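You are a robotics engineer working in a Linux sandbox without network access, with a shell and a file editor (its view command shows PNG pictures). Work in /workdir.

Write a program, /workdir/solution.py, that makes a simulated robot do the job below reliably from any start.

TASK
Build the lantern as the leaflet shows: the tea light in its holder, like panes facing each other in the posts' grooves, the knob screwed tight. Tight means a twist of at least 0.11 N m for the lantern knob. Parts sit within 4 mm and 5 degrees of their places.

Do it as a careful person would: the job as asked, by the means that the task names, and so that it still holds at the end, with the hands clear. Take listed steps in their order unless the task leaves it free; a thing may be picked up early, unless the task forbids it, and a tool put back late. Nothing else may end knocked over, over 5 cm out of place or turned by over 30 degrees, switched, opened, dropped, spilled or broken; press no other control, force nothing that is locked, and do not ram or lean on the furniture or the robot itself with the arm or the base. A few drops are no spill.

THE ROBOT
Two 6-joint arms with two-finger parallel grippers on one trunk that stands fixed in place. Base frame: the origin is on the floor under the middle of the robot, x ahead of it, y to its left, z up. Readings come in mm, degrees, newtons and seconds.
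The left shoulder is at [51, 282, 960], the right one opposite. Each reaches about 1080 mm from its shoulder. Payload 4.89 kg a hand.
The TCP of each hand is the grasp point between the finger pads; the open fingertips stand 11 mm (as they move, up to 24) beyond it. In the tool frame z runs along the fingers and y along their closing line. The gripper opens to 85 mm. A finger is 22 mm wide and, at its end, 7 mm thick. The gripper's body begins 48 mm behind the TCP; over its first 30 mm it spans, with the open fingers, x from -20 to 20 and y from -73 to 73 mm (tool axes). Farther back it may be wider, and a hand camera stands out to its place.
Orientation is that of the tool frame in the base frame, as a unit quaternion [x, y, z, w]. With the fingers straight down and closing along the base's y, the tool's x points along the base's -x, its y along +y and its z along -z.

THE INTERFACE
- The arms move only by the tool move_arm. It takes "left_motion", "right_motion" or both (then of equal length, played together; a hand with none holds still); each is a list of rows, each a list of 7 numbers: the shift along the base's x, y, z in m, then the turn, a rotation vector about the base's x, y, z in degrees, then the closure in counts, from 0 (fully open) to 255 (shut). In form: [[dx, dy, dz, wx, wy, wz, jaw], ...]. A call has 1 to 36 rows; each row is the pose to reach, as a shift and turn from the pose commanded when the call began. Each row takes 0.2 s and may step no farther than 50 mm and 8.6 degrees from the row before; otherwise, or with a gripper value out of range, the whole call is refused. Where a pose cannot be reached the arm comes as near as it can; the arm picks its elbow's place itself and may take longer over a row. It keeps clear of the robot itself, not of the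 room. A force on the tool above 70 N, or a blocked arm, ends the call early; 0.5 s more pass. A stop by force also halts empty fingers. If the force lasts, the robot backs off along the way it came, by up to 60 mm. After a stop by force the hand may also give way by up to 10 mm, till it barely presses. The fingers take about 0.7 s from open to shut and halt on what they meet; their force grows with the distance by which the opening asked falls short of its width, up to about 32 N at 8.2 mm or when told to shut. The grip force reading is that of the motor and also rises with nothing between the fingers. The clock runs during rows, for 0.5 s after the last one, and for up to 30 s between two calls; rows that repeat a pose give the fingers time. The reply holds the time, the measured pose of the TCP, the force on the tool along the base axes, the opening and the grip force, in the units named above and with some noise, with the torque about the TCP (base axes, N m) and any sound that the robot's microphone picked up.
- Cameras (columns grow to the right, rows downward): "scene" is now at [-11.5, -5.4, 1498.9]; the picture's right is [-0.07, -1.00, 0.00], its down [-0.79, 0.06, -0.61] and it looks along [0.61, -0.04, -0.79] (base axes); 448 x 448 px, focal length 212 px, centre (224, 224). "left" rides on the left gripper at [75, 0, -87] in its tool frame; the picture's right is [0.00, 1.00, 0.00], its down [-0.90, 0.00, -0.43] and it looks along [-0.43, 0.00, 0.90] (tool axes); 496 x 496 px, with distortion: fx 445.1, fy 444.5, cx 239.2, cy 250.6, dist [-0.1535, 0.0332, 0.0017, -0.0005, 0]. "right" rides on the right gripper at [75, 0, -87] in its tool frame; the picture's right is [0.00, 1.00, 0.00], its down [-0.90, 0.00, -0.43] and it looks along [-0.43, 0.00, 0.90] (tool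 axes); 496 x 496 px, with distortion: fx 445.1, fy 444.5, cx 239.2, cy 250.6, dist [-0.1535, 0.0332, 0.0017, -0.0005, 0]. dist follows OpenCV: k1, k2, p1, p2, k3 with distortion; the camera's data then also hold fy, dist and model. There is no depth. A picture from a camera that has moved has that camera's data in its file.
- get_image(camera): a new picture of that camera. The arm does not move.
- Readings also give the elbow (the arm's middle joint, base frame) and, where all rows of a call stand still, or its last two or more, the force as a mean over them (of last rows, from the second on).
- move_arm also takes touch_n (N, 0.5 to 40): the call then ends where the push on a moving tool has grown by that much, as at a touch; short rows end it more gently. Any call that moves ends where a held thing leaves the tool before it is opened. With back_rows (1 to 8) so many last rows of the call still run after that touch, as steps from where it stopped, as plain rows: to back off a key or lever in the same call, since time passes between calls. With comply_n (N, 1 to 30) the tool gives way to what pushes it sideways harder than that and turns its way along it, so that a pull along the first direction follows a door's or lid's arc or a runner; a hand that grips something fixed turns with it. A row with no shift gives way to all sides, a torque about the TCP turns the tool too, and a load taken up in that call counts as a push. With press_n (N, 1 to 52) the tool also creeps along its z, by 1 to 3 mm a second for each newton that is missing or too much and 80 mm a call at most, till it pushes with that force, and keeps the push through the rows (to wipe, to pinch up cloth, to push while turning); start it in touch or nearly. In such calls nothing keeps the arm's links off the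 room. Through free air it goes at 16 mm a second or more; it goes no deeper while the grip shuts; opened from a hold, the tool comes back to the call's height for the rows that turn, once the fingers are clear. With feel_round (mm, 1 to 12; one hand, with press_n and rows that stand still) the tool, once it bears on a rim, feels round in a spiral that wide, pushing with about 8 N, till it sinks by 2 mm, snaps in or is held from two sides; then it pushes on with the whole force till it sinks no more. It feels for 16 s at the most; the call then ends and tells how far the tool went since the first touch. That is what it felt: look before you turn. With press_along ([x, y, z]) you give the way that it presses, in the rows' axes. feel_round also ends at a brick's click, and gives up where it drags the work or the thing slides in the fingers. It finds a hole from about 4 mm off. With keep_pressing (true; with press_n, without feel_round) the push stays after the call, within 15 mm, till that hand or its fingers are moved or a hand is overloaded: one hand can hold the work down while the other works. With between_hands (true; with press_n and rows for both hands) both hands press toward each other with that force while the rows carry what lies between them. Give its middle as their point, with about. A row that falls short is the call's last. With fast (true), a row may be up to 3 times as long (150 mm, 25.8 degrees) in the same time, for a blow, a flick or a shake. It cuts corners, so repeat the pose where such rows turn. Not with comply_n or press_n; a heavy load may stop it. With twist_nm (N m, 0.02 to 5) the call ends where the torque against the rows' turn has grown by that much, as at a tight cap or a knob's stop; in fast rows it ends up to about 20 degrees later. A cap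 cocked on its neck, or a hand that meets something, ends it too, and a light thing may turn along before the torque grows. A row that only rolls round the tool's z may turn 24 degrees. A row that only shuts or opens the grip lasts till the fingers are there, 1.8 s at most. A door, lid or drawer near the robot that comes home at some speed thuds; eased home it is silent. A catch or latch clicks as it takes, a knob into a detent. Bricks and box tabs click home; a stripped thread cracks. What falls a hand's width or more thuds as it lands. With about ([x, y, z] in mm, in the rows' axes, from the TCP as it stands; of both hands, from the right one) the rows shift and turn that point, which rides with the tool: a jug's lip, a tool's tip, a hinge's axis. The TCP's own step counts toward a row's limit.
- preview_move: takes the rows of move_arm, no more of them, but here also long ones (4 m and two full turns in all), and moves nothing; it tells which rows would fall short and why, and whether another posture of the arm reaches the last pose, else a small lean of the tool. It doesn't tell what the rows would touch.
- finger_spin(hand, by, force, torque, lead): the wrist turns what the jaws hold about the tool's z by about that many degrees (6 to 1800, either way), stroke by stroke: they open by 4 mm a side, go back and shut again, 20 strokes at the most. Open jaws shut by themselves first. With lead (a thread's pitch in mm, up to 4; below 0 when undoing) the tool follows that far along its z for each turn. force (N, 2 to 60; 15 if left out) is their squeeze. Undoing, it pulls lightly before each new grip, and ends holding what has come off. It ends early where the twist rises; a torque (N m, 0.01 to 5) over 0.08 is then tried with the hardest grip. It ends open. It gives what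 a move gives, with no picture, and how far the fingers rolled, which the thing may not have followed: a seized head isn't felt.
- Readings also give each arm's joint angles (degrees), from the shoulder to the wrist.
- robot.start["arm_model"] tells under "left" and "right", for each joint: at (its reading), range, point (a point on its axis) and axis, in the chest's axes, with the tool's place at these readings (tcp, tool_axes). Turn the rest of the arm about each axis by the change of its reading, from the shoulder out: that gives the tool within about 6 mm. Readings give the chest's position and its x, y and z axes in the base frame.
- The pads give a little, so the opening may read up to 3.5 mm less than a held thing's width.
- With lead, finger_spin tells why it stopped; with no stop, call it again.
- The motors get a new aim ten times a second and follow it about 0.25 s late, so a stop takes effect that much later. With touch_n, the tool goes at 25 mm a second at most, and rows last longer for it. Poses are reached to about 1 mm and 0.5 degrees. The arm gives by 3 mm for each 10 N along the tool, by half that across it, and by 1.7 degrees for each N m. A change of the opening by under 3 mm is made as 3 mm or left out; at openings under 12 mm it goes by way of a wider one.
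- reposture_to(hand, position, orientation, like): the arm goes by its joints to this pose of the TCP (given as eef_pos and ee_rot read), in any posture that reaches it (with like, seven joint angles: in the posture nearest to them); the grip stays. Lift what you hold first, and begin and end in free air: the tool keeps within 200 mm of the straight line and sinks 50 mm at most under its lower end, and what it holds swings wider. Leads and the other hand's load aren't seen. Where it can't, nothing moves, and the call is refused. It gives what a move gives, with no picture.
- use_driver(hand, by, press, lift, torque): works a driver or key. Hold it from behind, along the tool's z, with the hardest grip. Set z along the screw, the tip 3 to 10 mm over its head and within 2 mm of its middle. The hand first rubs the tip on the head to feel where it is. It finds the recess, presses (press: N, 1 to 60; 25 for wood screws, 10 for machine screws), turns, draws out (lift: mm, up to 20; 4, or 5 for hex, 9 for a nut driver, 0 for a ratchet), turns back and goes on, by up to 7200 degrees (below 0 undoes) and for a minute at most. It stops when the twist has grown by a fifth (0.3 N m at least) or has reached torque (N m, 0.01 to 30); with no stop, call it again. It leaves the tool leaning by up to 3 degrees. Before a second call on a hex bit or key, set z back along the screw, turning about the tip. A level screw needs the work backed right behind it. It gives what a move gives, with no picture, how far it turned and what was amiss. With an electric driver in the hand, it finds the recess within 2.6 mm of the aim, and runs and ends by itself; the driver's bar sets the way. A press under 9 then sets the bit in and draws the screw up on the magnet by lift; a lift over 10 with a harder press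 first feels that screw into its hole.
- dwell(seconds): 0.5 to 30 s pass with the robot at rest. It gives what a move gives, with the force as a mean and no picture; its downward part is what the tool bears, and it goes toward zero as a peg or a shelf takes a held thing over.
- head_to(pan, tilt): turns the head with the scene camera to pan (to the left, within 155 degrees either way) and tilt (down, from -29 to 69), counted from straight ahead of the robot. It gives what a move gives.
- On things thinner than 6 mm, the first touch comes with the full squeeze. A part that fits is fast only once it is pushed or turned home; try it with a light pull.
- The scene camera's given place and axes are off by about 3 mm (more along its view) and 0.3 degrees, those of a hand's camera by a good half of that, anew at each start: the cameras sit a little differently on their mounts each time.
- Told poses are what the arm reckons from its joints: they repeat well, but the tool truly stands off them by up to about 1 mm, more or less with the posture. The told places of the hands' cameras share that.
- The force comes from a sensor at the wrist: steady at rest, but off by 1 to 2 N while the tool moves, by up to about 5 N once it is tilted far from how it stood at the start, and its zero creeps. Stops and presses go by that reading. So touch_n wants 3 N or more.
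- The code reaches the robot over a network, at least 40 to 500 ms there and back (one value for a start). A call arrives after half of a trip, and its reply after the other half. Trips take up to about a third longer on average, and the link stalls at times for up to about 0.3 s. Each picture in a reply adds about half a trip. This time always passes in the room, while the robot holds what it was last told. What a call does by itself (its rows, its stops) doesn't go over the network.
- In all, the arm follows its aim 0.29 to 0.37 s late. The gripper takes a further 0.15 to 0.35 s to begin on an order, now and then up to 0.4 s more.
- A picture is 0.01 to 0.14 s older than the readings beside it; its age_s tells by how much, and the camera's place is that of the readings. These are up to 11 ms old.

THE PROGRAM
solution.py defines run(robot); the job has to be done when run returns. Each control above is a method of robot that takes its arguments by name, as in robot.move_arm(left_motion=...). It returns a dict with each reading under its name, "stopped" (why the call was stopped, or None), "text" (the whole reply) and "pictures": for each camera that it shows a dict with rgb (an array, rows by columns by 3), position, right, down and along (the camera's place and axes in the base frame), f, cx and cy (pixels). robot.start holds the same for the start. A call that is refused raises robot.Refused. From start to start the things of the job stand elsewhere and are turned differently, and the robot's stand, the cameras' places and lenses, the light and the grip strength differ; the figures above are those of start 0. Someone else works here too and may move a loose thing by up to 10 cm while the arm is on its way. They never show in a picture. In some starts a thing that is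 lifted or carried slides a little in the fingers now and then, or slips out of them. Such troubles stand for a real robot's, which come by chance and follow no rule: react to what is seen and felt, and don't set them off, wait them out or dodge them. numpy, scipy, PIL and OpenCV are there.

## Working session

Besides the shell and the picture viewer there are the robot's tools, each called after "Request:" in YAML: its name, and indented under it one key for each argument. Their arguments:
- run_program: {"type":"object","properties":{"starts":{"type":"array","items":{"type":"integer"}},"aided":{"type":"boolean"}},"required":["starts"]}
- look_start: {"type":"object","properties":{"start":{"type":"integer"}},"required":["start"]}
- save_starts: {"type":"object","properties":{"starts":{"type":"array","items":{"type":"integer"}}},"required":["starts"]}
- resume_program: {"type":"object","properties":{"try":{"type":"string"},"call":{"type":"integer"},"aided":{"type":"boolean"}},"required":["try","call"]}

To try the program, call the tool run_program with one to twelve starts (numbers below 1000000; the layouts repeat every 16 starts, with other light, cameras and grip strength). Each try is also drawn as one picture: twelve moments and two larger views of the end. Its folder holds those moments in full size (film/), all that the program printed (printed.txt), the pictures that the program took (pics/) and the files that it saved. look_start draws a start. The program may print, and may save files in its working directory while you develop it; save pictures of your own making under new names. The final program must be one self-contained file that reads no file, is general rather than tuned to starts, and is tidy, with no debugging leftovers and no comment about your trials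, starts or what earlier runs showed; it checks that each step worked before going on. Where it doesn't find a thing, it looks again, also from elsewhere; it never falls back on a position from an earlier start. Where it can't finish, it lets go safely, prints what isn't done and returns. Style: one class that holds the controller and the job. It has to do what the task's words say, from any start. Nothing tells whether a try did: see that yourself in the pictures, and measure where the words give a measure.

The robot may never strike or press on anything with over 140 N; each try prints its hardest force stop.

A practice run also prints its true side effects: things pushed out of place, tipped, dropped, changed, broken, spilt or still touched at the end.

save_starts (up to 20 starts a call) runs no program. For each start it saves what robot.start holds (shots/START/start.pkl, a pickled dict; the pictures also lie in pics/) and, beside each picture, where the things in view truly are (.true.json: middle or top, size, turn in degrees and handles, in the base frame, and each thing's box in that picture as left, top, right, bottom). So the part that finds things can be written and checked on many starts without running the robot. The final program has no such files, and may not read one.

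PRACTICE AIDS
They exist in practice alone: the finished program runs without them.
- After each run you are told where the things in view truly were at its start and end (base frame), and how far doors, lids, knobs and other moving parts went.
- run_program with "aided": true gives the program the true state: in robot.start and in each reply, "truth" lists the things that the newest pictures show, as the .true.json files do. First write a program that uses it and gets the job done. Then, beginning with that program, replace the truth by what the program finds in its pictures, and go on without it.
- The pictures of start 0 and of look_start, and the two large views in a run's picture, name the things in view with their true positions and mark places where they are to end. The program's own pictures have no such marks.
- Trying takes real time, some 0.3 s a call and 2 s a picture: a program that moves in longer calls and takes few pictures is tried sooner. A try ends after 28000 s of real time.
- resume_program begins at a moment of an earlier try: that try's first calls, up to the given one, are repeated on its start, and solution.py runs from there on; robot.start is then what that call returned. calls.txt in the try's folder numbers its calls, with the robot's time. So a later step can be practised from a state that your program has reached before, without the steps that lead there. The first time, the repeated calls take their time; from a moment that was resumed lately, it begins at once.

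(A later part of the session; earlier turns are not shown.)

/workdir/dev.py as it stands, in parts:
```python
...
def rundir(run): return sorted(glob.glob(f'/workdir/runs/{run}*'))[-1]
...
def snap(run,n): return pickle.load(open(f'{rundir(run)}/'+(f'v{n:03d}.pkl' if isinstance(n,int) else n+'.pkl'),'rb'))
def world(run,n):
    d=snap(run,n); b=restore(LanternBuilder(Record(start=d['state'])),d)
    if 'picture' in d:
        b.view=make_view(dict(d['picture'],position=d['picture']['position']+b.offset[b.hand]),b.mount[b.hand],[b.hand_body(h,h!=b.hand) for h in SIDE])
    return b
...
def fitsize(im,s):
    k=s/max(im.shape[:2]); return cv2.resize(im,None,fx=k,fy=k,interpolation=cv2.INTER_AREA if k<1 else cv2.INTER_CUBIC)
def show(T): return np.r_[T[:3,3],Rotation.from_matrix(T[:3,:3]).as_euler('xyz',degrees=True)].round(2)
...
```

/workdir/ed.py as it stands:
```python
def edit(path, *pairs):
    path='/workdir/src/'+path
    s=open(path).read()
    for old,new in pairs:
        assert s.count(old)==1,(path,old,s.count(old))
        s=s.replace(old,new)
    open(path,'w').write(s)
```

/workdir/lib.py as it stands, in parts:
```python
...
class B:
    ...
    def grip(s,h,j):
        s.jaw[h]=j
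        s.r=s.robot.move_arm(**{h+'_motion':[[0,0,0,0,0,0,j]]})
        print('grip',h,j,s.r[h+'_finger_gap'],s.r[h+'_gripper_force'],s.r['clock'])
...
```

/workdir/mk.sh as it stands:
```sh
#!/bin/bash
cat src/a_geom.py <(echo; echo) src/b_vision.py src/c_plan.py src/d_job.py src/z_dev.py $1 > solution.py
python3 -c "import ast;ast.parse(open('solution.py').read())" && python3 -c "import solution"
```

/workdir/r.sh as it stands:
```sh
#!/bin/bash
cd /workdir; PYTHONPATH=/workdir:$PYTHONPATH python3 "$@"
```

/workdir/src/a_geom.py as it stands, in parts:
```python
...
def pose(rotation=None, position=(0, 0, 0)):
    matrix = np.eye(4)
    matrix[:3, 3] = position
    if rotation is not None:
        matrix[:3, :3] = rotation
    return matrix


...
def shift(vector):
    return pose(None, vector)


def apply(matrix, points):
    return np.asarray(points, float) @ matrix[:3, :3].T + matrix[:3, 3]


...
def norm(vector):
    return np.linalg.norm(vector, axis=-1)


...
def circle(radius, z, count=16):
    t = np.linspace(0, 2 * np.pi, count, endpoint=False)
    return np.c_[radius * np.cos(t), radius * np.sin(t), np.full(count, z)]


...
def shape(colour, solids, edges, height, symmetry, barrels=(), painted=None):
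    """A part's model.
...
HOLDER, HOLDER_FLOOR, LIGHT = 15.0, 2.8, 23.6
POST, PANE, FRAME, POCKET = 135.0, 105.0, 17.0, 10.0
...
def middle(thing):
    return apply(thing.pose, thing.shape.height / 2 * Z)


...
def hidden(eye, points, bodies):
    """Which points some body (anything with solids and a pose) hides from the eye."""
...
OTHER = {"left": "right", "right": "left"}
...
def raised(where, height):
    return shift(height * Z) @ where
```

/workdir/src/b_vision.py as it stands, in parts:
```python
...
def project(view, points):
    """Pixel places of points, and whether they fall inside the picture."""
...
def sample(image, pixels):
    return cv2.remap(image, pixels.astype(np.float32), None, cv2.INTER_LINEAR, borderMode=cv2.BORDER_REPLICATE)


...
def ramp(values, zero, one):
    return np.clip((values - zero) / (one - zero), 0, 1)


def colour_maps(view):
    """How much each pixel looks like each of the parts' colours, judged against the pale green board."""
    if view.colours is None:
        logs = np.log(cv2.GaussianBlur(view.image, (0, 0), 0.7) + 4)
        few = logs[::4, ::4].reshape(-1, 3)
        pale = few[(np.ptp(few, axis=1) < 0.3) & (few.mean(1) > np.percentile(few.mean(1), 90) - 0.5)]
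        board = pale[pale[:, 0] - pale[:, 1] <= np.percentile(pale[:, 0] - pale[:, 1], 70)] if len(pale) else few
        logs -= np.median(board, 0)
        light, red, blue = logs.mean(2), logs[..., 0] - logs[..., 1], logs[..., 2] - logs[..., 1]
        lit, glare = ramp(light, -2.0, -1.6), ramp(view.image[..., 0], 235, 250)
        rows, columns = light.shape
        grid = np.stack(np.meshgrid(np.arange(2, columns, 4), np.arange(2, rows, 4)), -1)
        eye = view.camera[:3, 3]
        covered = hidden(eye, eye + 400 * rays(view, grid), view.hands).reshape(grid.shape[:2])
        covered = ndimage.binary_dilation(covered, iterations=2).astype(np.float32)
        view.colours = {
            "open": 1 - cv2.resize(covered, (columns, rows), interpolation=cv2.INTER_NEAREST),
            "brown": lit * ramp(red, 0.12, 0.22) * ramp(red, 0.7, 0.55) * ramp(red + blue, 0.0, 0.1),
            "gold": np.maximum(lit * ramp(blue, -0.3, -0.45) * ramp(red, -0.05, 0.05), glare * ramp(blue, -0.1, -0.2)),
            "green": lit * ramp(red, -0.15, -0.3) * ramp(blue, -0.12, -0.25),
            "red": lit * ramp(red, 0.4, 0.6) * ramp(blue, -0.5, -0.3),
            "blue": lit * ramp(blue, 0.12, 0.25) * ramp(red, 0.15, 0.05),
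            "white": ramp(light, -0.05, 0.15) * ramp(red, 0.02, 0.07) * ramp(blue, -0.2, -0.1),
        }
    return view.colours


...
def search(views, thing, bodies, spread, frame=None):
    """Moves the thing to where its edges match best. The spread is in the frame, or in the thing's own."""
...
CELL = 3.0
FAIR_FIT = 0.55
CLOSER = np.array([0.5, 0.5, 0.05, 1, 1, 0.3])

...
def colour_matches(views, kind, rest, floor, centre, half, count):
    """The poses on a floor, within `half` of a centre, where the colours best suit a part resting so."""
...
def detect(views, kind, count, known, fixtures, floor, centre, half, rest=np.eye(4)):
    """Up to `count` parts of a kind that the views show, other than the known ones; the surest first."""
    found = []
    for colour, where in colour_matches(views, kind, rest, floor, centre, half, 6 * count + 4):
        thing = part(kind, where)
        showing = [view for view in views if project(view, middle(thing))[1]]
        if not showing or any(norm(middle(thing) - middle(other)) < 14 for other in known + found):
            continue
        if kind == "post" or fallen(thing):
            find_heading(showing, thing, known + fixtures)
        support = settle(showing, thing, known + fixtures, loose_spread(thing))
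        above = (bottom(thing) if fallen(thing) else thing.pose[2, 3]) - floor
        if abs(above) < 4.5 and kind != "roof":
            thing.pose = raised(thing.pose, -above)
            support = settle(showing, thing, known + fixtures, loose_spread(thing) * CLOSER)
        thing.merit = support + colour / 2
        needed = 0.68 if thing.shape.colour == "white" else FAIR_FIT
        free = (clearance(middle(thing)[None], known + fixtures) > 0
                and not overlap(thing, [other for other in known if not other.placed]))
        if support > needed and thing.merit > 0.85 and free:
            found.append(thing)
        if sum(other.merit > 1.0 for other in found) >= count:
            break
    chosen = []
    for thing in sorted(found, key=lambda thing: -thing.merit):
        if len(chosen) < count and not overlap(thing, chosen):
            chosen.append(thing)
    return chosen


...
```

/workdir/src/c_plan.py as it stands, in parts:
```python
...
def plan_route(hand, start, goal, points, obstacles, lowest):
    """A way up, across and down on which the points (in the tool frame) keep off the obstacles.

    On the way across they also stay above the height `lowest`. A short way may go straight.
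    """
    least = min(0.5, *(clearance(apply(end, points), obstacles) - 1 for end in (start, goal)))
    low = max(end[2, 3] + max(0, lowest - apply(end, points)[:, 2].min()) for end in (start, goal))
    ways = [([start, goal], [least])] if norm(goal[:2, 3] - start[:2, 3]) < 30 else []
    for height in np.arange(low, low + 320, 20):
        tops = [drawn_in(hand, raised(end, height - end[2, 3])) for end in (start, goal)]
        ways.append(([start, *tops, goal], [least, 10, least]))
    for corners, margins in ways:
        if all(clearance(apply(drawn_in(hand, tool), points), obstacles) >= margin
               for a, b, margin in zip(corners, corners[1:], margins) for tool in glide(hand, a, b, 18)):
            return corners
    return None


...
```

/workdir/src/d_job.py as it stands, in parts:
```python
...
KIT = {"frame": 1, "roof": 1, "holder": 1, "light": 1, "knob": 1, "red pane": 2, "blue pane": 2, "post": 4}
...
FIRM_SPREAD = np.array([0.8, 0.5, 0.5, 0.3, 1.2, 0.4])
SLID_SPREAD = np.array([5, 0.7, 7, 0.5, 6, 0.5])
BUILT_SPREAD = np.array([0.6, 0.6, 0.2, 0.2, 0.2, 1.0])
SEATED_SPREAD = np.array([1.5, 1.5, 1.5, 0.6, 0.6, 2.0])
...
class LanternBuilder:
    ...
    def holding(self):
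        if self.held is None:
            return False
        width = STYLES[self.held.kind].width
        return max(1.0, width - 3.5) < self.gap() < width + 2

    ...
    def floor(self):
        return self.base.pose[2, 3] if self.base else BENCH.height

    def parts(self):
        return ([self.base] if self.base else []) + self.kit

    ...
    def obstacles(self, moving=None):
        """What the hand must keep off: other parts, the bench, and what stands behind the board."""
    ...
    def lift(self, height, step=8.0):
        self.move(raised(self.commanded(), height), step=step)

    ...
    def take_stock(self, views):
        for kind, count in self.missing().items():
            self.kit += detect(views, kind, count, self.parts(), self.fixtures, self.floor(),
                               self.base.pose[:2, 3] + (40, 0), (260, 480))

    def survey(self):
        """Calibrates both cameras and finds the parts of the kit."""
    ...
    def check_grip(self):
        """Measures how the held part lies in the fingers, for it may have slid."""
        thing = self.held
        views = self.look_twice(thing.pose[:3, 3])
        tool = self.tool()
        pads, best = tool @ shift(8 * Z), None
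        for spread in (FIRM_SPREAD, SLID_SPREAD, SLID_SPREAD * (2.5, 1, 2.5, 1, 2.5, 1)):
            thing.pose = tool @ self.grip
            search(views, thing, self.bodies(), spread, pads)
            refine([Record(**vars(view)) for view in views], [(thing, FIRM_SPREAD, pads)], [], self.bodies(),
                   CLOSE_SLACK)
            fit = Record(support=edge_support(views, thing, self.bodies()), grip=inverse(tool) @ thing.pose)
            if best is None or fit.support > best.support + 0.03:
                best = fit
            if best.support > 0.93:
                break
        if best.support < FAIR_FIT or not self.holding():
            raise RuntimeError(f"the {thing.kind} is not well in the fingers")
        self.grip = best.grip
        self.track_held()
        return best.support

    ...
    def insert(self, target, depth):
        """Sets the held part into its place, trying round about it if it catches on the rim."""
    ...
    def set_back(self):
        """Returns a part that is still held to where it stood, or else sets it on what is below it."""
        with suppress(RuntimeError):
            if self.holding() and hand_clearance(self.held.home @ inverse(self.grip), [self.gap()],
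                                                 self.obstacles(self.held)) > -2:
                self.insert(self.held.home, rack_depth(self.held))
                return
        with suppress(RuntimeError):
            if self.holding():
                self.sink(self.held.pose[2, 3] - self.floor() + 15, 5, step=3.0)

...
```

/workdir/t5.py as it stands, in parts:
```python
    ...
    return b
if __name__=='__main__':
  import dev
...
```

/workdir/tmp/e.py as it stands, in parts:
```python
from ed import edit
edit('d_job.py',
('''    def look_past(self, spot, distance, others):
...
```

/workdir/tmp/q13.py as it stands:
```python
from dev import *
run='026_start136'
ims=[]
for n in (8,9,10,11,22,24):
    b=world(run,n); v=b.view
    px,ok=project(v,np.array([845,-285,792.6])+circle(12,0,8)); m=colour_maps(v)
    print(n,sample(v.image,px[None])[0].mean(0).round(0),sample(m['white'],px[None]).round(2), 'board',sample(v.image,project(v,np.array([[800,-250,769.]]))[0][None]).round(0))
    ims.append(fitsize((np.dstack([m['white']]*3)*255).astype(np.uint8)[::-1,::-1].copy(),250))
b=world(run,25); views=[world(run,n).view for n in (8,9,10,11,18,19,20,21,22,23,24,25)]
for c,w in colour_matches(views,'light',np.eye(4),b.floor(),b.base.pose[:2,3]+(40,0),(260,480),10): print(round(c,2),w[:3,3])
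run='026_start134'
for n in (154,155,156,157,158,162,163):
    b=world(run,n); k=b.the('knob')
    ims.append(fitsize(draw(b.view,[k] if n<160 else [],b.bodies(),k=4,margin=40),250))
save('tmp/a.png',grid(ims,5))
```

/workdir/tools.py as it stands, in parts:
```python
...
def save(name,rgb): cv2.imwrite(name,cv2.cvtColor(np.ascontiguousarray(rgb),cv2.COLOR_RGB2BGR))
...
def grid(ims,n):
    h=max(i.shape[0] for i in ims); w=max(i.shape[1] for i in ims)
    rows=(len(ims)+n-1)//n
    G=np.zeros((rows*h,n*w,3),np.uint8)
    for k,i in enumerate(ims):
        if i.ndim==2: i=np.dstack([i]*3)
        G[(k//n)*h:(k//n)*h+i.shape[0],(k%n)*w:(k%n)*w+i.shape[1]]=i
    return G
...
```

```bash
cd /workdir; python3 - <<'E'
from ed import edit
edit('d_job.py',
('''        for spread in (FIRM_SPREAD, SLID_SPREAD, SLID_SPREAD * (2.5, 1, 2.5, 1, 2.5, 1)):
            thing.pose = tool @ self.grip
''','''        for slide, spread in GRIP_GUESSES:
            thing.pose = raised(tool @ self.grip, -slide)
'''),
('''        if best.support < FAIR_FIT or not self.holding():''','''        if best.support < GOOD_FIT or not self.holding():'''),
('''BUILT_SPREAD =''','''GRIP_GUESSES = ([(0, FIRM_SPREAD)] + [(slide, SLID_SPREAD) for slide in (0, 9, 16)]
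                + [(0, SLID_SPREAD * (2.5, 1, 2.5, 1, 2.5, 1))])
BUILT_SPREAD ='''))
edit('b_vision.py',('FAIR_FIT = 0.55\n','FAIR_FIT, GOOD_FIT = 0.55, 0.66\n'),
('needed = 0.68 if thing.shape.colour == "white" else FAIR_FIT','needed = GOOD_FIT if thing.shape.colour == "white" else FAIR_FIT'))
E
cat > tmp/q15.py <<'E'
from dev import *
import re,sys,random
from multiprocessing import Pool
cases=[]
random.seed(1)
for f in sorted(glob.glob('runs/01[78]*/log.txt')+glob.glob('runs/026*/log.txt')):
    for l in open(f):
        m=re.search(r'v(\d+) grip (\S+) \[(.*?)\]',l)
        if m and m.group(2)!='None':
            s=float(m.group(2)); d=np.array(m.group(3).split(),float)
            if np.abs(d[:3]).max()>3 or s<.76 or random.random()<float(sys.argv[1]): cases.append((f[5:-8],int(m.group(1)),s,d))
def go(c):
    run,n,s,d=c
    b=world(run,n); views={b.hand:b.view,OTHER[b.hand]:world(run,n-1).view}
    b.look=lambda: views[b.hand]; g=b.grip; t=time.time()
    try: s2=b.check_grip()
    except RuntimeError: s2=0
    d2=show(shift(-8*Z)@b.grip@inverse(g)@shift(8*Z))
    return (run,n,b.held.kind,s,round(s2,2),d,d2,time.time()-t)
with Pool(4) as P: R=P.map(go,cases)
for r in R:
    if np.abs(r[5]-r[6])[:3].max()>1 or np.abs(r[5]-r[6])[3:].max()>1.5: print(*r[:7])
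print(len(R),np.mean([r[7] for r in R]))
E
nproc; OMP_NUM_THREADS=1 timeout 570 ./r.sh tmp/q15.py 0.2
```

```text
2
017_start82 110 red pane 0.74 0.87 [-1.1  -0.06 -1.27 -0.96 -0.43  0.39] [ 1.76 -0.26  5.1   0.07  0.17  0.13]
026_start129 138 red pane 0.72 0.74 [-0.4   0.28  0.39 -0.01  0.24 -0.17] [ 0.61  0.16  0.48  0.01 -0.68 -0.3 ]
026_start132 35 light 0.9 0.87 [-0.89  0.18 -1.42 -0.3   1.15  0.1 ] [-0.11  0.24 -0.67  0.   -1.04 -0.04]
026_start134 156 knob 0.56 0.93 [ 5.11 -0.02 -6.11  0.18 -1.68  0.03] [ 4.2  -0.29 12.07 -0.2   1.14 -0.12]
026_start134 158 knob 0.63 0.9 [ 0.25 -0.05 -1.79 -0.17  0.91 -0.17] [-0.84  0.14 18.59 -0.22  4.91 -0.02]
291 1.8053132168615806
```

```bash
cd /workdir; python3 - <<'E'
from ed import edit
edit('b_vision.py',
('''"white": ramp(light, -0.05, 0.15) * ramp(red, 0.02, 0.07) * ramp(blue, -0.2, -0.1),''',
 '''"white": ramp(light, -0.05, 0.15) * np.maximum(ramp(red, 0.02, 0.07), glare) * ramp(blue, -0.2, -0.1),'''))
E
cat > tmp/q16.py <<'E'
from dev import *
import re,sys,os
from multiprocessing import Pool
runs={}
for f in sorted(glob.glob('runs/0*/survey.pkl')): runs[f.split('_start')[1].split('/')[0]]=f[5:-11]
def go(run):
    try: b=world(run,'survey')
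    except Exception as e: return None
    n=int(re.search(r'v(\d+) == mark survey',open(rundir(run)+'/log.txt').read()).group(1))
    ws=[world(run,k) for k in range(1,n+1)]
    r=[k for k,w in enumerate(ws) if w.hand=='right']; l=[k for k,w in enumerate(ws) if w.hand=='left']
    first=l[0]
    views=[ws[k].view for k in list(range(first-4,first))+[first+6,first+7]]
    out={}
    for kind in list(KIT)+['base']:
        cnt=KIT.get(kind,1)
        ms=colour_matches(views,kind,np.eye(4),b.floor(),b.base.pose[:2,3]+(40,0),(260,480),6*cnt+4)
        res=[]
        for t in b.parts():
            if t.kind==kind:
                hit=[(c,k) for k,(c,w) in enumerate(ms) if norm(w[:2,3]-t.pose[:2,3])<15]
                res.append(hit[0] if hit else (0,99))
        out[kind]=(min(c for c,k in res),max(k for c,k in res)-cnt+1)
    return run,n,out
with Pool(2) as P: R=[r for r in P.map(go,list(runs.values())) if r]
print(len(R))
for kind in R[0][2]:
    v=sorted((round(float(o[kind][0]),2),o[kind][1],run[4:]) for run,n,o in R)
    print(kind,'median',v[len(v)//2][0],'maxrank',max(x[1] for x in v),v[:5])
print([(run,n) for run,n,o in R if n>20])
E
OMP_NUM_THREADS=1 timeout 570 ./r.sh tmp/q16.py; ./r.sh tmp/q13.py | tail -10 | head -3
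```

```text
0.91 [ 843.27 -285.29  769.03]
0.51 [1038.27 -309.29  769.03]
0.49 [1056.27 -336.29  769.03]multiprocessing.pool.RemoteTraceback: 
"""
Traceback (most recent call last):
  File "/workdir/tmp/q16.py", line 9, in go
    n=int(re.search(r'v(\d+) == mark survey',open(rundir(run)+'/log.txt').read()).group(1))
                                             ~~~~^^^^^^^^^^^^^^^^^^^^^^^^
FileNotFoundError: [Errno 2] No such file or directory: '/workdir/runs/008_start32/log.txt'
"""

The above exception was the direct cause of the following exception:

Traceback (most recent call last):
  File "/workdir/tmp/q16.py", line 25, in <module>
    with Pool(2) as P: R=[r for r in P.map(go,list(runs.values())) if r]
                                     ~~~~~^^^^^^^^^^^^^^^^^^^^^^^^
FileNotFoundError: [Errno 2] No such file or directory: '/workdir/runs/008_start32/log.txt'
```

```bash
cd /workdir; sed -i "s/for f in sorted(glob.glob('runs\/0\*\/survey.pkl')): runs/for f in sorted(glob.glob('runs\/0*\/survey.pkl')):\n    if os.path.exists(f.replace('survey.pkl','log.txt')): runs/" tmp/q16.py; OMP_NUM_THREADS=1 timeout 570 ./r.sh tmp/q16.py
```

```text
53
frame median 0.88 maxrank 0 [(0.87, 0, 'start104'), (0.87, 0, 'start113'), (0.87, 0, 'start129'), (0.87, 0, 'start135'), (0.87, 0, 'start65')]
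roof median 0.94 maxrank 0 [(0.82, 0, 'start134'), (0.82, 0, 'start54'), (0.82, 0, 'start70'), (0.82, 0, 'start86'), (0.83, 0, 'start77')]
holder median 0.78 maxrank 0 [(0.52, 0, 'start135'), (0.56, 0, 'start95'), (0.58, 0, 'start79'), (0.58, 0, 'start87'), (0.6, 0, 'start94')]
light median 0.87 maxrank 0 [(0.69, 0, 'start74'), (0.7, 0, 'start138'), (0.71, 0, 'start141'), (0.72, 0, 'start77'), (0.72, 0, 'start90')]
knob median 0.71 maxrank 1 [(0.63, 0, 'start75'), (0.63, 0, 'start86'), (0.65, 0, 'start92'), (0.65, 1, 'start70'), (0.66, 0, 'start140')]
red pane median 0.52 maxrank 0 [(0.41, 0, 'start132'), (0.41, 0, 'start52'), (0.41, 0, 'start84'), (0.41, 0, 'start89'), (0.42, 0, 'start73')]
blue pane median 0.43 maxrank 1 [(0.4, 0, 'start138'), (0.4, 0, 'start69'), (0.4, 0, 'start84'), (0.41, 0, 'start64'), (0.41, 0, 'start71')]
post median 0.41 maxrank 11 [(0.39, 4, 'start137'), (0.4, 2, 'start52'), (0.4, 2, 'start64'), (0.4, 2, 'start70'), (0.4, 2, 'start79')]
base median 0.84 maxrank 0 [(0.75, 0, 'start97'), (0.78, 0, 'start56'), (0.8, 0, 'start104'), (0.8, 0, 'start120'), (0.8, 0, 'start129')]
[]
```

```bash
cd /workdir; cat > tmp/q17.py <<'E'
from dev import *
import re,sys,os
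from multiprocessing import Pool
runs={}
for f in sorted(glob.glob('runs/0*/survey.pkl')):
    if os.path.exists(f.replace('survey.pkl','log.txt')): runs[f.split('_start')[1].split('/')[0]]=f[5:-11]
def load(run):
    b=world(run,'survey')
    n=int(re.search(r'v(\d+) == mark survey',open(rundir(run)+'/log.txt').read()).group(1))
    ws=[world(run,k) for k in range(1,n+1)]
    first=[k for k,w in enumerate(ws) if w.hand=='left'][0]
    return b,[ws[k].view for k in list(range(first-4,first))+[first+6,first+7]]
def board(b,v):
    px,ok=project(v,b.base.pose[:3,3]+np.array([(x,y,0) for x in range(-140,150,20) for y in range(-400,400,20)]))
    return np.median(sample(v.image,px[ok][None])[0],0)
if __name__=='__main__':
    rows=[]
    for run in runs.values():
        b,vs=load(run)
        for v in (vs[2],vs[5]):
            c=board(b,v); rows.append(np.r_[c[1],np.log(c[0]/c[1]),np.log(c[2]/c[1])])
    print(np.percentile(rows,[0,2,10,50,90,98,100],axis=0).round(2))
E
./r.sh tmp/q17.py
```

```text
[[113.58  -0.17  -0.17]
 [134.96  -0.16  -0.15]
 [149.39  -0.11  -0.13]
 [168.51  -0.07  -0.09]
 [187.43   0.02  -0.06]
 [195.53   0.06  -0.04]
 [211.61   0.07  -0.02]]
```

```bash
cd /workdir; cat > tmp/q18.py <<'E'
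from dev import *
sys_path=__import__('sys').path.insert(0,'tmp')
from q17 import runs,load,board
from multiprocessing import Pool
import random,sys
random.seed(int(sys.argv[1]))
names=list(runs.values())
cases=[(random.choice(names),g,r,bl) for g in (95,228) for r in (-0.2,0.1) for bl in (-0.2,0.0) for _ in range(int(sys.argv[2]))]
def go(c):
    run,g,r,bl=c
    b,vs=load(run); truth=list(b.kit); b.kit=[]; b.fixtures=b.fixtures[:1]
    want=g*np.exp([r,0,bl])
    for grp,ref in ((vs[:4],vs[2]),(vs[4:],vs[5])):
        k=want/board(b,ref)
        for v in grp:
            clipped=v.image>=254
            v.image=np.clip(v.image*k*np.where(clipped,1.1,1)+np.random.default_rng(0).normal(0,1.5,v.image.shape),0,255).round().astype(np.float32)
    b.take_stock(vs)
    bad=[t.kind for t in truth if not any(o.kind==t.kind and norm(middle(o)-middle(t))<6 for o in b.kit)]
    extra=[(o.kind,middle(o).round()) for o in b.kit if not any(o.kind==t.kind and norm(middle(o)-middle(t))<6 for t in truth)]
    low=sorted((round(float(o.merit),2),o.kind) for o in b.kit)[:2]
    print(c,'missing',bad,'extra',extra,low,flush=True)
with Pool(2) as P: P.map(go,cases,1)
E
OMP_NUM_THREADS=1 timeout 570 ./r.sh tmp/q18.py 0 3
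```

```text
('017_start82', 95, -0.2, -0.2) missing [] extra [] [(0.98, 'red pane'), (1.03, 'blue pane')]
('026_start135', 95, -0.2, -0.2) missing [] extra [] [(0.94, 'post'), (0.97, 'red pane')]
('017_start84', 95, -0.2, -0.2) missing [] extra [] [(0.99, 'post'), (1.03, 'blue pane')]
('015_start74', 95, -0.2, 0.0) missing [] extra [] [(0.98, 'red pane'), (1.06, 'blue pane')]
('014_start52', 95, -0.2, 0.0) missing [] extra [] [(0.97, 'post'), (1.02, 'red pane')]
('018_start120', 95, -0.2, 0.0) missing [] extra [] [(0.86, 'red pane'), (1.03, 'post')]
('017_start83', 95, 0.1, -0.2) missing [] extra [] [(1.02, 'blue pane'), (1.02, 'red pane')]
('018_start113', 95, 0.1, -0.2) missing [] extra [] [(0.86, 'red pane'), (1.0, 'post')]
('026_start138', 95, 0.1, -0.2) missing [] extra [] [(0.94, 'red pane'), (1.0, 'blue pane')]
('018_start104', 95, 0.1, 0.0) missing [] extra [] [(0.9, 'red pane'), (1.02, 'post')]
('017_start77', 95, 0.1, 0.0) missing ['roof'] extra [('roof', array([ 953., -242.,  796.]))] [(0.93, 'blue pane'), (0.93, 'post')]
('017_start80', 95, 0.1, 0.0) missing [] extra [] [(0.97, 'red pane'), (1.02, 'blue pane')]
('022_start92', 228, -0.2, -0.2) missing [] extra [] [(1.05, 'red pane'), (1.08, 'blue pane')]
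('015_start71', 228, -0.2, -0.2) missing [] extra [] [(0.95, 'blue pane'), (0.97, 'red pane')]
('018_start120', 228, -0.2, -0.2) missing [] extra [] [(0.94, 'red pane'), (1.09, 'post')]
('017_start76', 228, -0.2, 0.0) missing ['post'] extra [] [(1.0, 'post'), (1.0, 'post')]
('015_start66', 228, -0.2, 0.0) missing [] extra [] [(0.88, 'red pane'), (0.9, 'post')]
('026_start135', 228, 0.1, -0.2) missing ['post', 'post', 'post', 'post'] extra [] [(1.01, 'red pane'), (1.06, 'blue pane')]
('015_start64', 228, 0.1, -0.2) missing ['post', 'post', 'post', 'post'] extra [] [(0.98, 'red pane'), (1.01, 'blue pane')]
('015_start66', 228, -0.2, 0.0) missing [] extra [] [(0.88, 'red pane'), (0.9, 'post')]
('026_start140', 228, 0.1, 0.0) missing ['light', 'post', 'post', 'post', 'post'] extra [] [(1.02, 'blue pane'), (1.05, 'red pane')]
('015_start74', 228, 0.1, 0.0) missing ['light', 'post', 'post', 'post', 'post'] extra [] [(1.05, 'red pane'), (1.09, 'blue pane')]
('025_start94', 228, 0.1, -0.2) missing ['post', 'post', 'post', 'post'] extra [] [(1.0, 'blue pane'), (1.03, 'red pane')]
('025_start89', 228, 0.1, 0.0) missing ['light', 'post', 'post', 'post', 'post'] extra [] [(1.03, 'blue pane'), (1.05, 'roof')]
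```

```bash
cd /workdir; python3 - <<'E'
from ed import edit
edit('b_vision.py',
('''"white": ramp(light, -0.05, 0.15) * np.maximum(ramp(red, 0.02, 0.07), glare) * ramp(blue, -0.2, -0.1),''',
 '''"white": ramp(blue, -0.2, -0.1) * np.maximum(ramp(light, -0.05, 0.15) * ramp(red, 0.02, 0.07),
                                                         glare * ramp(logs[..., 1], 0.04, 0.1)),'''),
('np.ptp(few, axis=1) < 0.3)','np.ptp(few, axis=1) < 0.36)'))
E
sed -i 's/for g in (95,228) for r in (-0.2,0.1)/for g in eval(sys.argv[3]) for r in (-0.2,0.08)/' tmp/q18.py;  OMP_NUM_THREADS=1 timeout 570 ./r.sh tmp/q18.py 1 3 "(212,226)"
```

```text
('018_start91', 212, -0.2, -0.2) missing [] extra [] [(1.01, 'post'), (1.06, 'red pane')]
('015_start66', 212, -0.2, -0.2) missing [] extra [] [(0.89, 'red pane'), (0.95, 'blue pane')]
('026_start140', 212, -0.2, -0.2) missing [] extra [] [(1.03, 'red pane'), (1.04, 'blue pane')]
('026_start135', 212, -0.2, 0.0) missing [] extra [] [(1.03, 'red pane'), (1.08, 'post')]
('015_start74', 212, -0.2, 0.0) missing [] extra [] [(1.03, 'red pane'), (1.1, 'post')]
('014_start55', 212, -0.2, 0.0) missing [] extra [] [(0.97, 'red pane'), (1.0, 'post')]
('015_start65', 212, 0.08, -0.2) missing ['post', 'post', 'post', 'post'] extra [] [(0.98, 'red pane'), (1.0, 'light')]
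('018_start113', 212, 0.08, -0.2) missing ['light', 'post'] extra [] [(0.89, 'red pane'), (0.93, 'post')]
('026_start135', 212, 0.08, -0.2) missing ['post', 'post', 'post'] extra [] [(1.02, 'red pane'), (1.03, 'post')]
('017_start86', 212, 0.08, 0.0) missing ['post', 'post', 'post', 'post'] extra [] [(0.97, 'red pane'), (1.02, 'roof')]
('018_start97', 212, 0.08, 0.0) missing ['light', 'post', 'post', 'post', 'post'] extra [] [(0.92, 'red pane'), (1.03, 'blue pane')]
('018_start104', 212, 0.08, 0.0) missing ['post', 'post'] extra [] [(0.96, 'post'), (0.99, 'red pane')]
('017_start82', 226, -0.2, -0.2) missing [] extra [] [(0.9, 'light'), (0.96, 'holder')]
('026_start138', 226, -0.2, -0.2) missing [] extra [] [(0.97, 'red pane'), (1.03, 'blue pane')]
('015_start64', 226, -0.2, 0.0) missing ['roof'] extra [('roof', array([ 906., -303.,  797.]))] [(0.9, 'post'), (1.01, 'red pane')]
('015_start71', 226, -0.2, -0.2) missing [] extra [] [(0.96, 'blue pane'), (0.97, 'red pane')]
('014_start50', 226, -0.2, 0.0) missing ['light'] extra [] [(0.98, 'post'), (1.01, 'red pane')]
('017_start82', 226, 0.08, -0.2) missing ['light', 'post', 'post', 'post', 'post'] extra [] [(0.97, 'holder'), (0.98, 'red pane')]
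('018_start113', 226, -0.2, 0.0) missing [] extra [] [(0.9, 'red pane'), (0.98, 'post')]
('017_start85', 226, 0.08, -0.2) missing ['light', 'post', 'post', 'post', 'post'] extra [] [(1.01, 'blue pane'), (1.03, 'blue pane')]
('022_start93', 226, 0.08, -0.2) missing ['roof', 'light', 'post', 'post', 'post', 'post'] extra [('roof', array([ 960., -245.,  797.]))] [(1.03, 'red pane'), (1.09, 'blue pane')]
('026_start135', 226, 0.08, 0.0) missing ['light', 'post', 'post', 'post', 'post'] extra [] [(1.01, 'red pane'), (1.08, 'blue pane')]
('026_start137', 226, 0.08, 0.0) missing ['light', 'post', 'post', 'post', 'post'] extra [] [(1.04, 'blue pane'), (1.09, 'red pane')]
('014_start49', 226, 0.08, 0.0) missing ['light', 'post', 'post', 'post', 'post'] extra [] [(0.92, 'red pane'), (1.04, 'blue pane')]
```

```bash
cd /workdir; cat > tmp/q19.py <<'E'
from dev import *
__import__('sys').path.insert(0,'tmp')
from q17 import runs,load,board
rows={'post':[],'light':[]}
for run in list(runs.values())[::2]:
    b,vs=load(run)
    for v in vs:
        bd=board(b,v)
        for t in b.kit:
            if t.kind in rows:
                p=apply(t.pose,np.array([(-4,-4,POST)]) if t.kind=='post' else circle(12,LIGHT,8))
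                px,ok=project(v,p)
                if ok.all() and not hidden(v.camera[:3,3],p+Z,v.hands+b.parts()).any():
                    c=np.median(sample(v.image,px[None])[0],0); rows[t.kind].append(np.r_[np.log(c/bd),c.max()])
for k,r in rows.items():
    r=np.array(r); print(k,len(r),'clipped',(r[:,3]>250).mean()); print(np.percentile(r[r[:,3]<250],[2,10,50,90,98],axis=0).round(2))
ims=[]
for run in ('026_start135','018_start97'):
    b,vs=load(run); want=212*np.exp([.08,0,-.1])
    for grp,ref in ((vs[2:3],vs[2]),(vs[4:],vs[5])):
        k=want/board(b,ref)
        for v in grp:
            v.image=np.clip(v.image*k,0,255).astype(np.float32)
            ims+=[fitsize(v.image.astype(np.uint8)[::-1,::-1].copy(),220),fitsize((np.dstack([colour_maps(v)['white']]*3)*255).astype(np.uint8)[::-1,::-1].copy(),220)]
save('tmp/a.png',grid(ims,6))
E
./r.sh tmp/q19.py
```

```text
post 187 clipped 0.24064171122994651
[[  0.3    0.24   0.23 194.77]
 [  0.34   0.27   0.27 203.81]
 [  0.41   0.36   0.38 225.  ]
 [  0.46   0.46   0.47 243.89]
 [  0.48   0.48   0.49 249.21]]
light 55 clipped 0.43636363636363634
[[  0.33   0.24   0.25 210.05]
 [  0.36   0.3    0.32 214.7 ]
 [  0.44   0.35   0.39 236.23]
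 [  0.48   0.42   0.47 247.12]
 [  0.53   0.47   0.51 248.83]]
```

View /workdir/tmp/a.png

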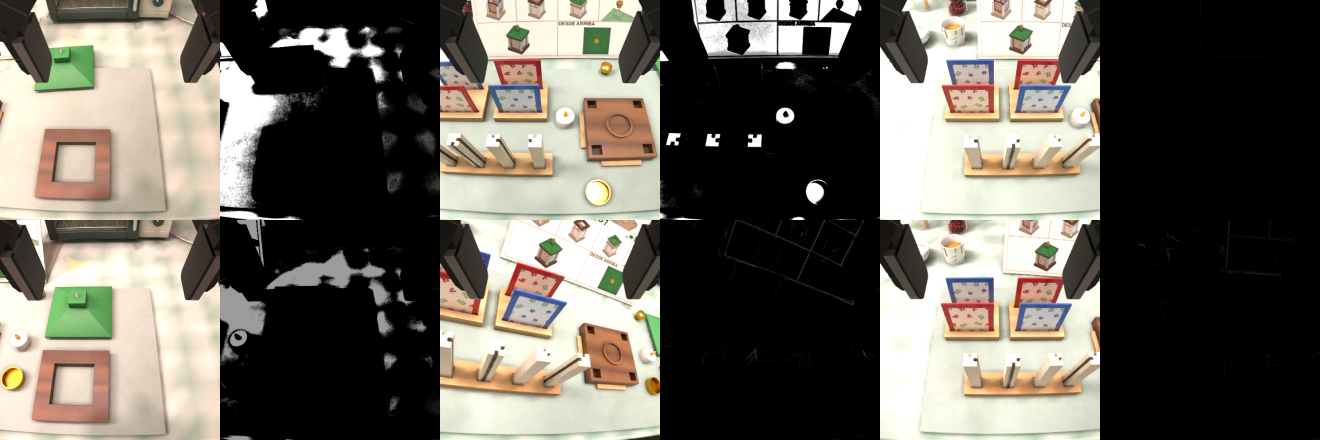

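```bash
cd /workdir; cat > tmp/q20.py <<'E'
from dev import *
import os
rows=[]
for d in sorted(glob.glob('runs/0*/v019.pkl')):
    run=d[5:-9]
    for ns in ((8,9,10,11),(18,19)):
        m=np.mean([np.asarray(snap(run,n)['picture']['rgb']).reshape(-1,3).mean(0) for n in ns],0)
        rows.append((round(m[1]),round(np.log(m[0]/m[1]),2),round(np.log(m[2]/m[1]),2),run[4:],len(ns)))
rows=sorted(set(rows))
for k in (4,2):
    r=[x for x in rows if x[4]==k]; print(np.percentile([x[:3] for x in r],[0,10,50,90,100],axis=0)); print([(x[0],float(x[1]),x[3]) for x in r[-6:]])
E
./r.sh tmp/q20.py
```

```text
[[111.    -0.14  -0.19]
 [128.2   -0.1   -0.14]
 [143.    -0.07  -0.12]
 [157.    -0.03  -0.1 ]
 [176.     0.07  -0.05]]
[(158, -0.03, 'start52'), (159, -0.1, 'start141'), (159, -0.09, 'start113'), (164, -0.14, 'start72'), (164, -0.07, 'start67'), (176, -0.07, 'start87')]
[[107.    -0.08  -0.15]
 [129.1   -0.06  -0.12]
 [150.    -0.02  -0.11]
 [165.9    0.01  -0.07]
 [175.     0.04  -0.05]]
[(166, -0.0, 'start54'), (169, -0.04, 'start55'), (170, -0.08, 'start113'), (170, -0.03, 'start68'), (171, -0.01, 'start83'), (175, -0.04, 'start69')]
```

```bash
cd /workdir; python3 - <<'E'
from ed import edit
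edit('b_vision.py',
('''"white": ramp(blue, -0.2, -0.1) * np.maximum(ramp(light, -0.05, 0.15) * ramp(red, 0.02, 0.07),
                                                         glare * ramp(logs[..., 1], 0.04, 0.1)),''',
 '''"white": ramp(blue, -0.2, -0.1) * np.maximum(ramp(light, -0.05, 0.15) * ramp(red, 0.02, 0.07),
                                                         glare * ramp(light, 0.4 * ceiling, 0.8 * ceiling)),'''),
('''        logs -= np.median(board, 0)
''','''        logs -= np.median(board, 0)
        ceiling = np.log(260) - np.median(board, 0).mean()
'''))
s=open('/workdir/tmp/q18.py').read()
s=s.replace("k=want/board(b,ref)","k=want/np.mean([v.image.reshape(-1,3).mean(0) for v in grp],0)").replace("for r in (-0.2,0.08) for bl in (-0.2,0.0)","for r in eval(sys.argv[4]) for bl in (-0.2,-0.04)")
open('/workdir/tmp/q18.py','w').write(s)
E
OMP_NUM_THREADS=1 timeout 570 ./r.sh tmp/q18.py 1 3 "(160,176)" "(-0.15,0.08)"
```

```text
('018_start91', 160, -0.15, -0.2) missing [] extra [] [(1.0, 'post'), (1.06, 'red pane')]
('015_start66', 160, -0.15, -0.2) missing [] extra [] [(0.88, 'red pane'), (0.96, 'blue pane')]
('026_start140', 160, -0.15, -0.2) missing [] extra [] [(1.03, 'blue pane'), (1.04, 'red pane')]
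('026_start135', 160, -0.15, -0.04) missing [] extra [] [(1.01, 'red pane'), (1.07, 'post')]
('014_start55', 160, -0.15, -0.04) missing [] extra [] [(0.96, 'red pane'), (1.05, 'blue pane')]
('015_start74', 160, -0.15, -0.04) missing [] extra [] [(1.03, 'red pane'), (1.12, 'post')]
('015_start65', 160, 0.08, -0.2) missing [] extra [] [(0.98, 'red pane'), (1.08, 'post')]
('018_start113', 160, 0.08, -0.2) missing [] extra [] [(0.89, 'red pane'), (1.01, 'blue pane')]
('026_start135', 160, 0.08, -0.2) missing [] extra [] [(1.03, 'red pane'), (1.06, 'blue pane')]
('017_start86', 160, 0.08, -0.04) missing [] extra [] [(0.97, 'red pane'), (1.01, 'roof')]
('018_start104', 160, 0.08, -0.04) missing [] extra [] [(0.98, 'red pane'), (1.04, 'post')]
('018_start97', 160, 0.08, -0.04) missing [] extra [] [(0.91, 'red pane'), (1.05, 'red pane')]
('017_start82', 176, -0.15, -0.2) missing [] extra [] [(1.03, 'red pane'), (1.07, 'blue pane')]
('026_start138', 176, -0.15, -0.2) missing [] extra [] [(0.96, 'red pane'), (1.05, 'blue pane')]
('015_start71', 176, -0.15, -0.2) missing [] extra [] [(0.96, 'red pane'), (0.99, 'blue pane')]
('015_start64', 176, -0.15, -0.04) missing ['roof'] extra [('roof', array([ 906., -303.,  797.]))] [(1.0, 'red pane'), (1.02, 'blue pane')]
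('018_start113', 176, -0.15, -0.04) missing [] extra [] [(0.89, 'red pane'), (1.01, 'blue pane')]
('014_start50', 176, -0.15, -0.04) missing [] extra [] [(1.01, 'red pane'), (1.08, 'blue pane')]
('017_start82', 176, 0.08, -0.2) missing [] extra [] [(1.03, 'red pane'), (1.05, 'post')]
('022_start93', 176, 0.08, -0.2) missing [] extra [] [(1.03, 'red pane'), (1.04, 'post')]
('017_start85', 176, 0.08, -0.2) missing [] extra [] [(0.99, 'post'), (1.04, 'blue pane')]
('026_start135', 176, 0.08, -0.04) missing [] extra [] [(1.02, 'red pane'), (1.04, 'post')]
('026_start137', 176, 0.08, -0.04) missing [] extra [] [(0.94, 'post'), (1.04, 'blue pane')]
('014_start49', 176, 0.08, -0.04) missing [] extra [] [(0.9, 'red pane'), (1.0, 'blue pane')]
```

```bash
cd /workdir; python3 - <<'E'
from ed import edit
edit('c_plan.py',('[least, 10, least]','[least, 18, least]'))
edit('d_job.py',('''                                                 self.obstacles(self.held)) > -2:
''','''                                                 self.obstacles(self.held)) > -2:
                self.lift(20)
'''))
E
./mk.sh e6.py; awk 'length>120{print FILENAME": "FNR}' src/[abcd]_*.py; grep -n -A14 "def set_back" src/d_job.py; OMP_NUM_THREADS=1 timeout 500 ./r.sh tmp/q18.py 2 2 "(100,140)" "(-0.15,0.08)"
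```

```text
430:    def set_back(self):
431-        """Returns a part that is still held to where it stood, or else sets it on what is below it."""
432-        with suppress(RuntimeError):
433-            if self.holding() and hand_clearance(self.held.home @ inverse(self.grip), [self.gap()],
434-                                                 self.obstacles(self.held)) > -2:
435-                self.lift(20)
436-                self.insert(self.held.home, rack_depth(self.held))
437-                return
438-        with suppress(RuntimeError):
439-            if self.holding():
440-                self.sink(self.held.pose[2, 3] - self.floor() + 15, 5, step=3.0)
441-
442-    def carry(self, thing, plan):
443-        """Takes a part to the plan's target, lets go, and finds out where it then is."""
444-        try:
('014_start54', 100, -0.15, -0.2) missing ['roof'] extra [('roof', array([ 946., -423.,  797.]))] [(0.97, 'roof'), (1.0, 'post')]
('014_start56', 100, -0.15, -0.2) missing [] extra [] [(0.95, 'red pane'), (1.08, 'post')]
('014_start56', 100, -0.15, -0.04) missing [] extra [] [(0.95, 'red pane'), (1.08, 'post')]
('017_start81', 100, -0.15, -0.04) missing [] extra [] [(0.93, 'red pane'), (1.1, 'post')]
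('015_start68', 100, 0.08, -0.2) missing [] extra [] [(1.04, 'blue pane'), (1.05, 'post')]
('026_start134', 100, 0.08, -0.2) missing [] extra [] [(0.98, 'red pane'), (0.98, 'roof')]
('026_start140', 100, 0.08, -0.04) missing [] extra [] [(1.0, 'red pane'), (1.02, 'blue pane')]
('026_start129', 100, 0.08, -0.04) missing [] extra [] [(0.95, 'red pane'), (1.08, 'post')]
('015_start74', 140, -0.15, -0.2) missing [] extra [] [(1.02, 'red pane'), (1.07, 'blue pane')]
('022_start93', 140, -0.15, -0.04) missing ['roof'] extra [('roof', array([ 960., -245.,  797.]))] [(1.0, 'red pane'), (1.1, 'blue pane')]
('017_start77', 140, -0.15, -0.2) missing ['roof'] extra [('roof', array([ 953., -242.,  796.]))] [(0.94, 'blue pane'), (0.95, 'post')]
('015_start71', 140, -0.15, -0.04) missing [] extra [] [(0.95, 'red pane'), (1.05, 'blue pane')]
('022_start93', 140, 0.08, -0.2) missing [] extra [] [(1.03, 'red pane'), (1.05, 'roof')]
('022_start92', 140, 0.08, -0.04) missing [] extra [] [(1.05, 'red pane'), (1.08, 'blue pane')]
('014_start52', 140, 0.08, -0.2) missing [] extra [] [(0.97, 'post'), (1.05, 'red pane')]
('026_start130', 140, 0.08, -0.04) missing [] extra [] [(1.06, 'red pane'), (1.08, 'post')]
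```

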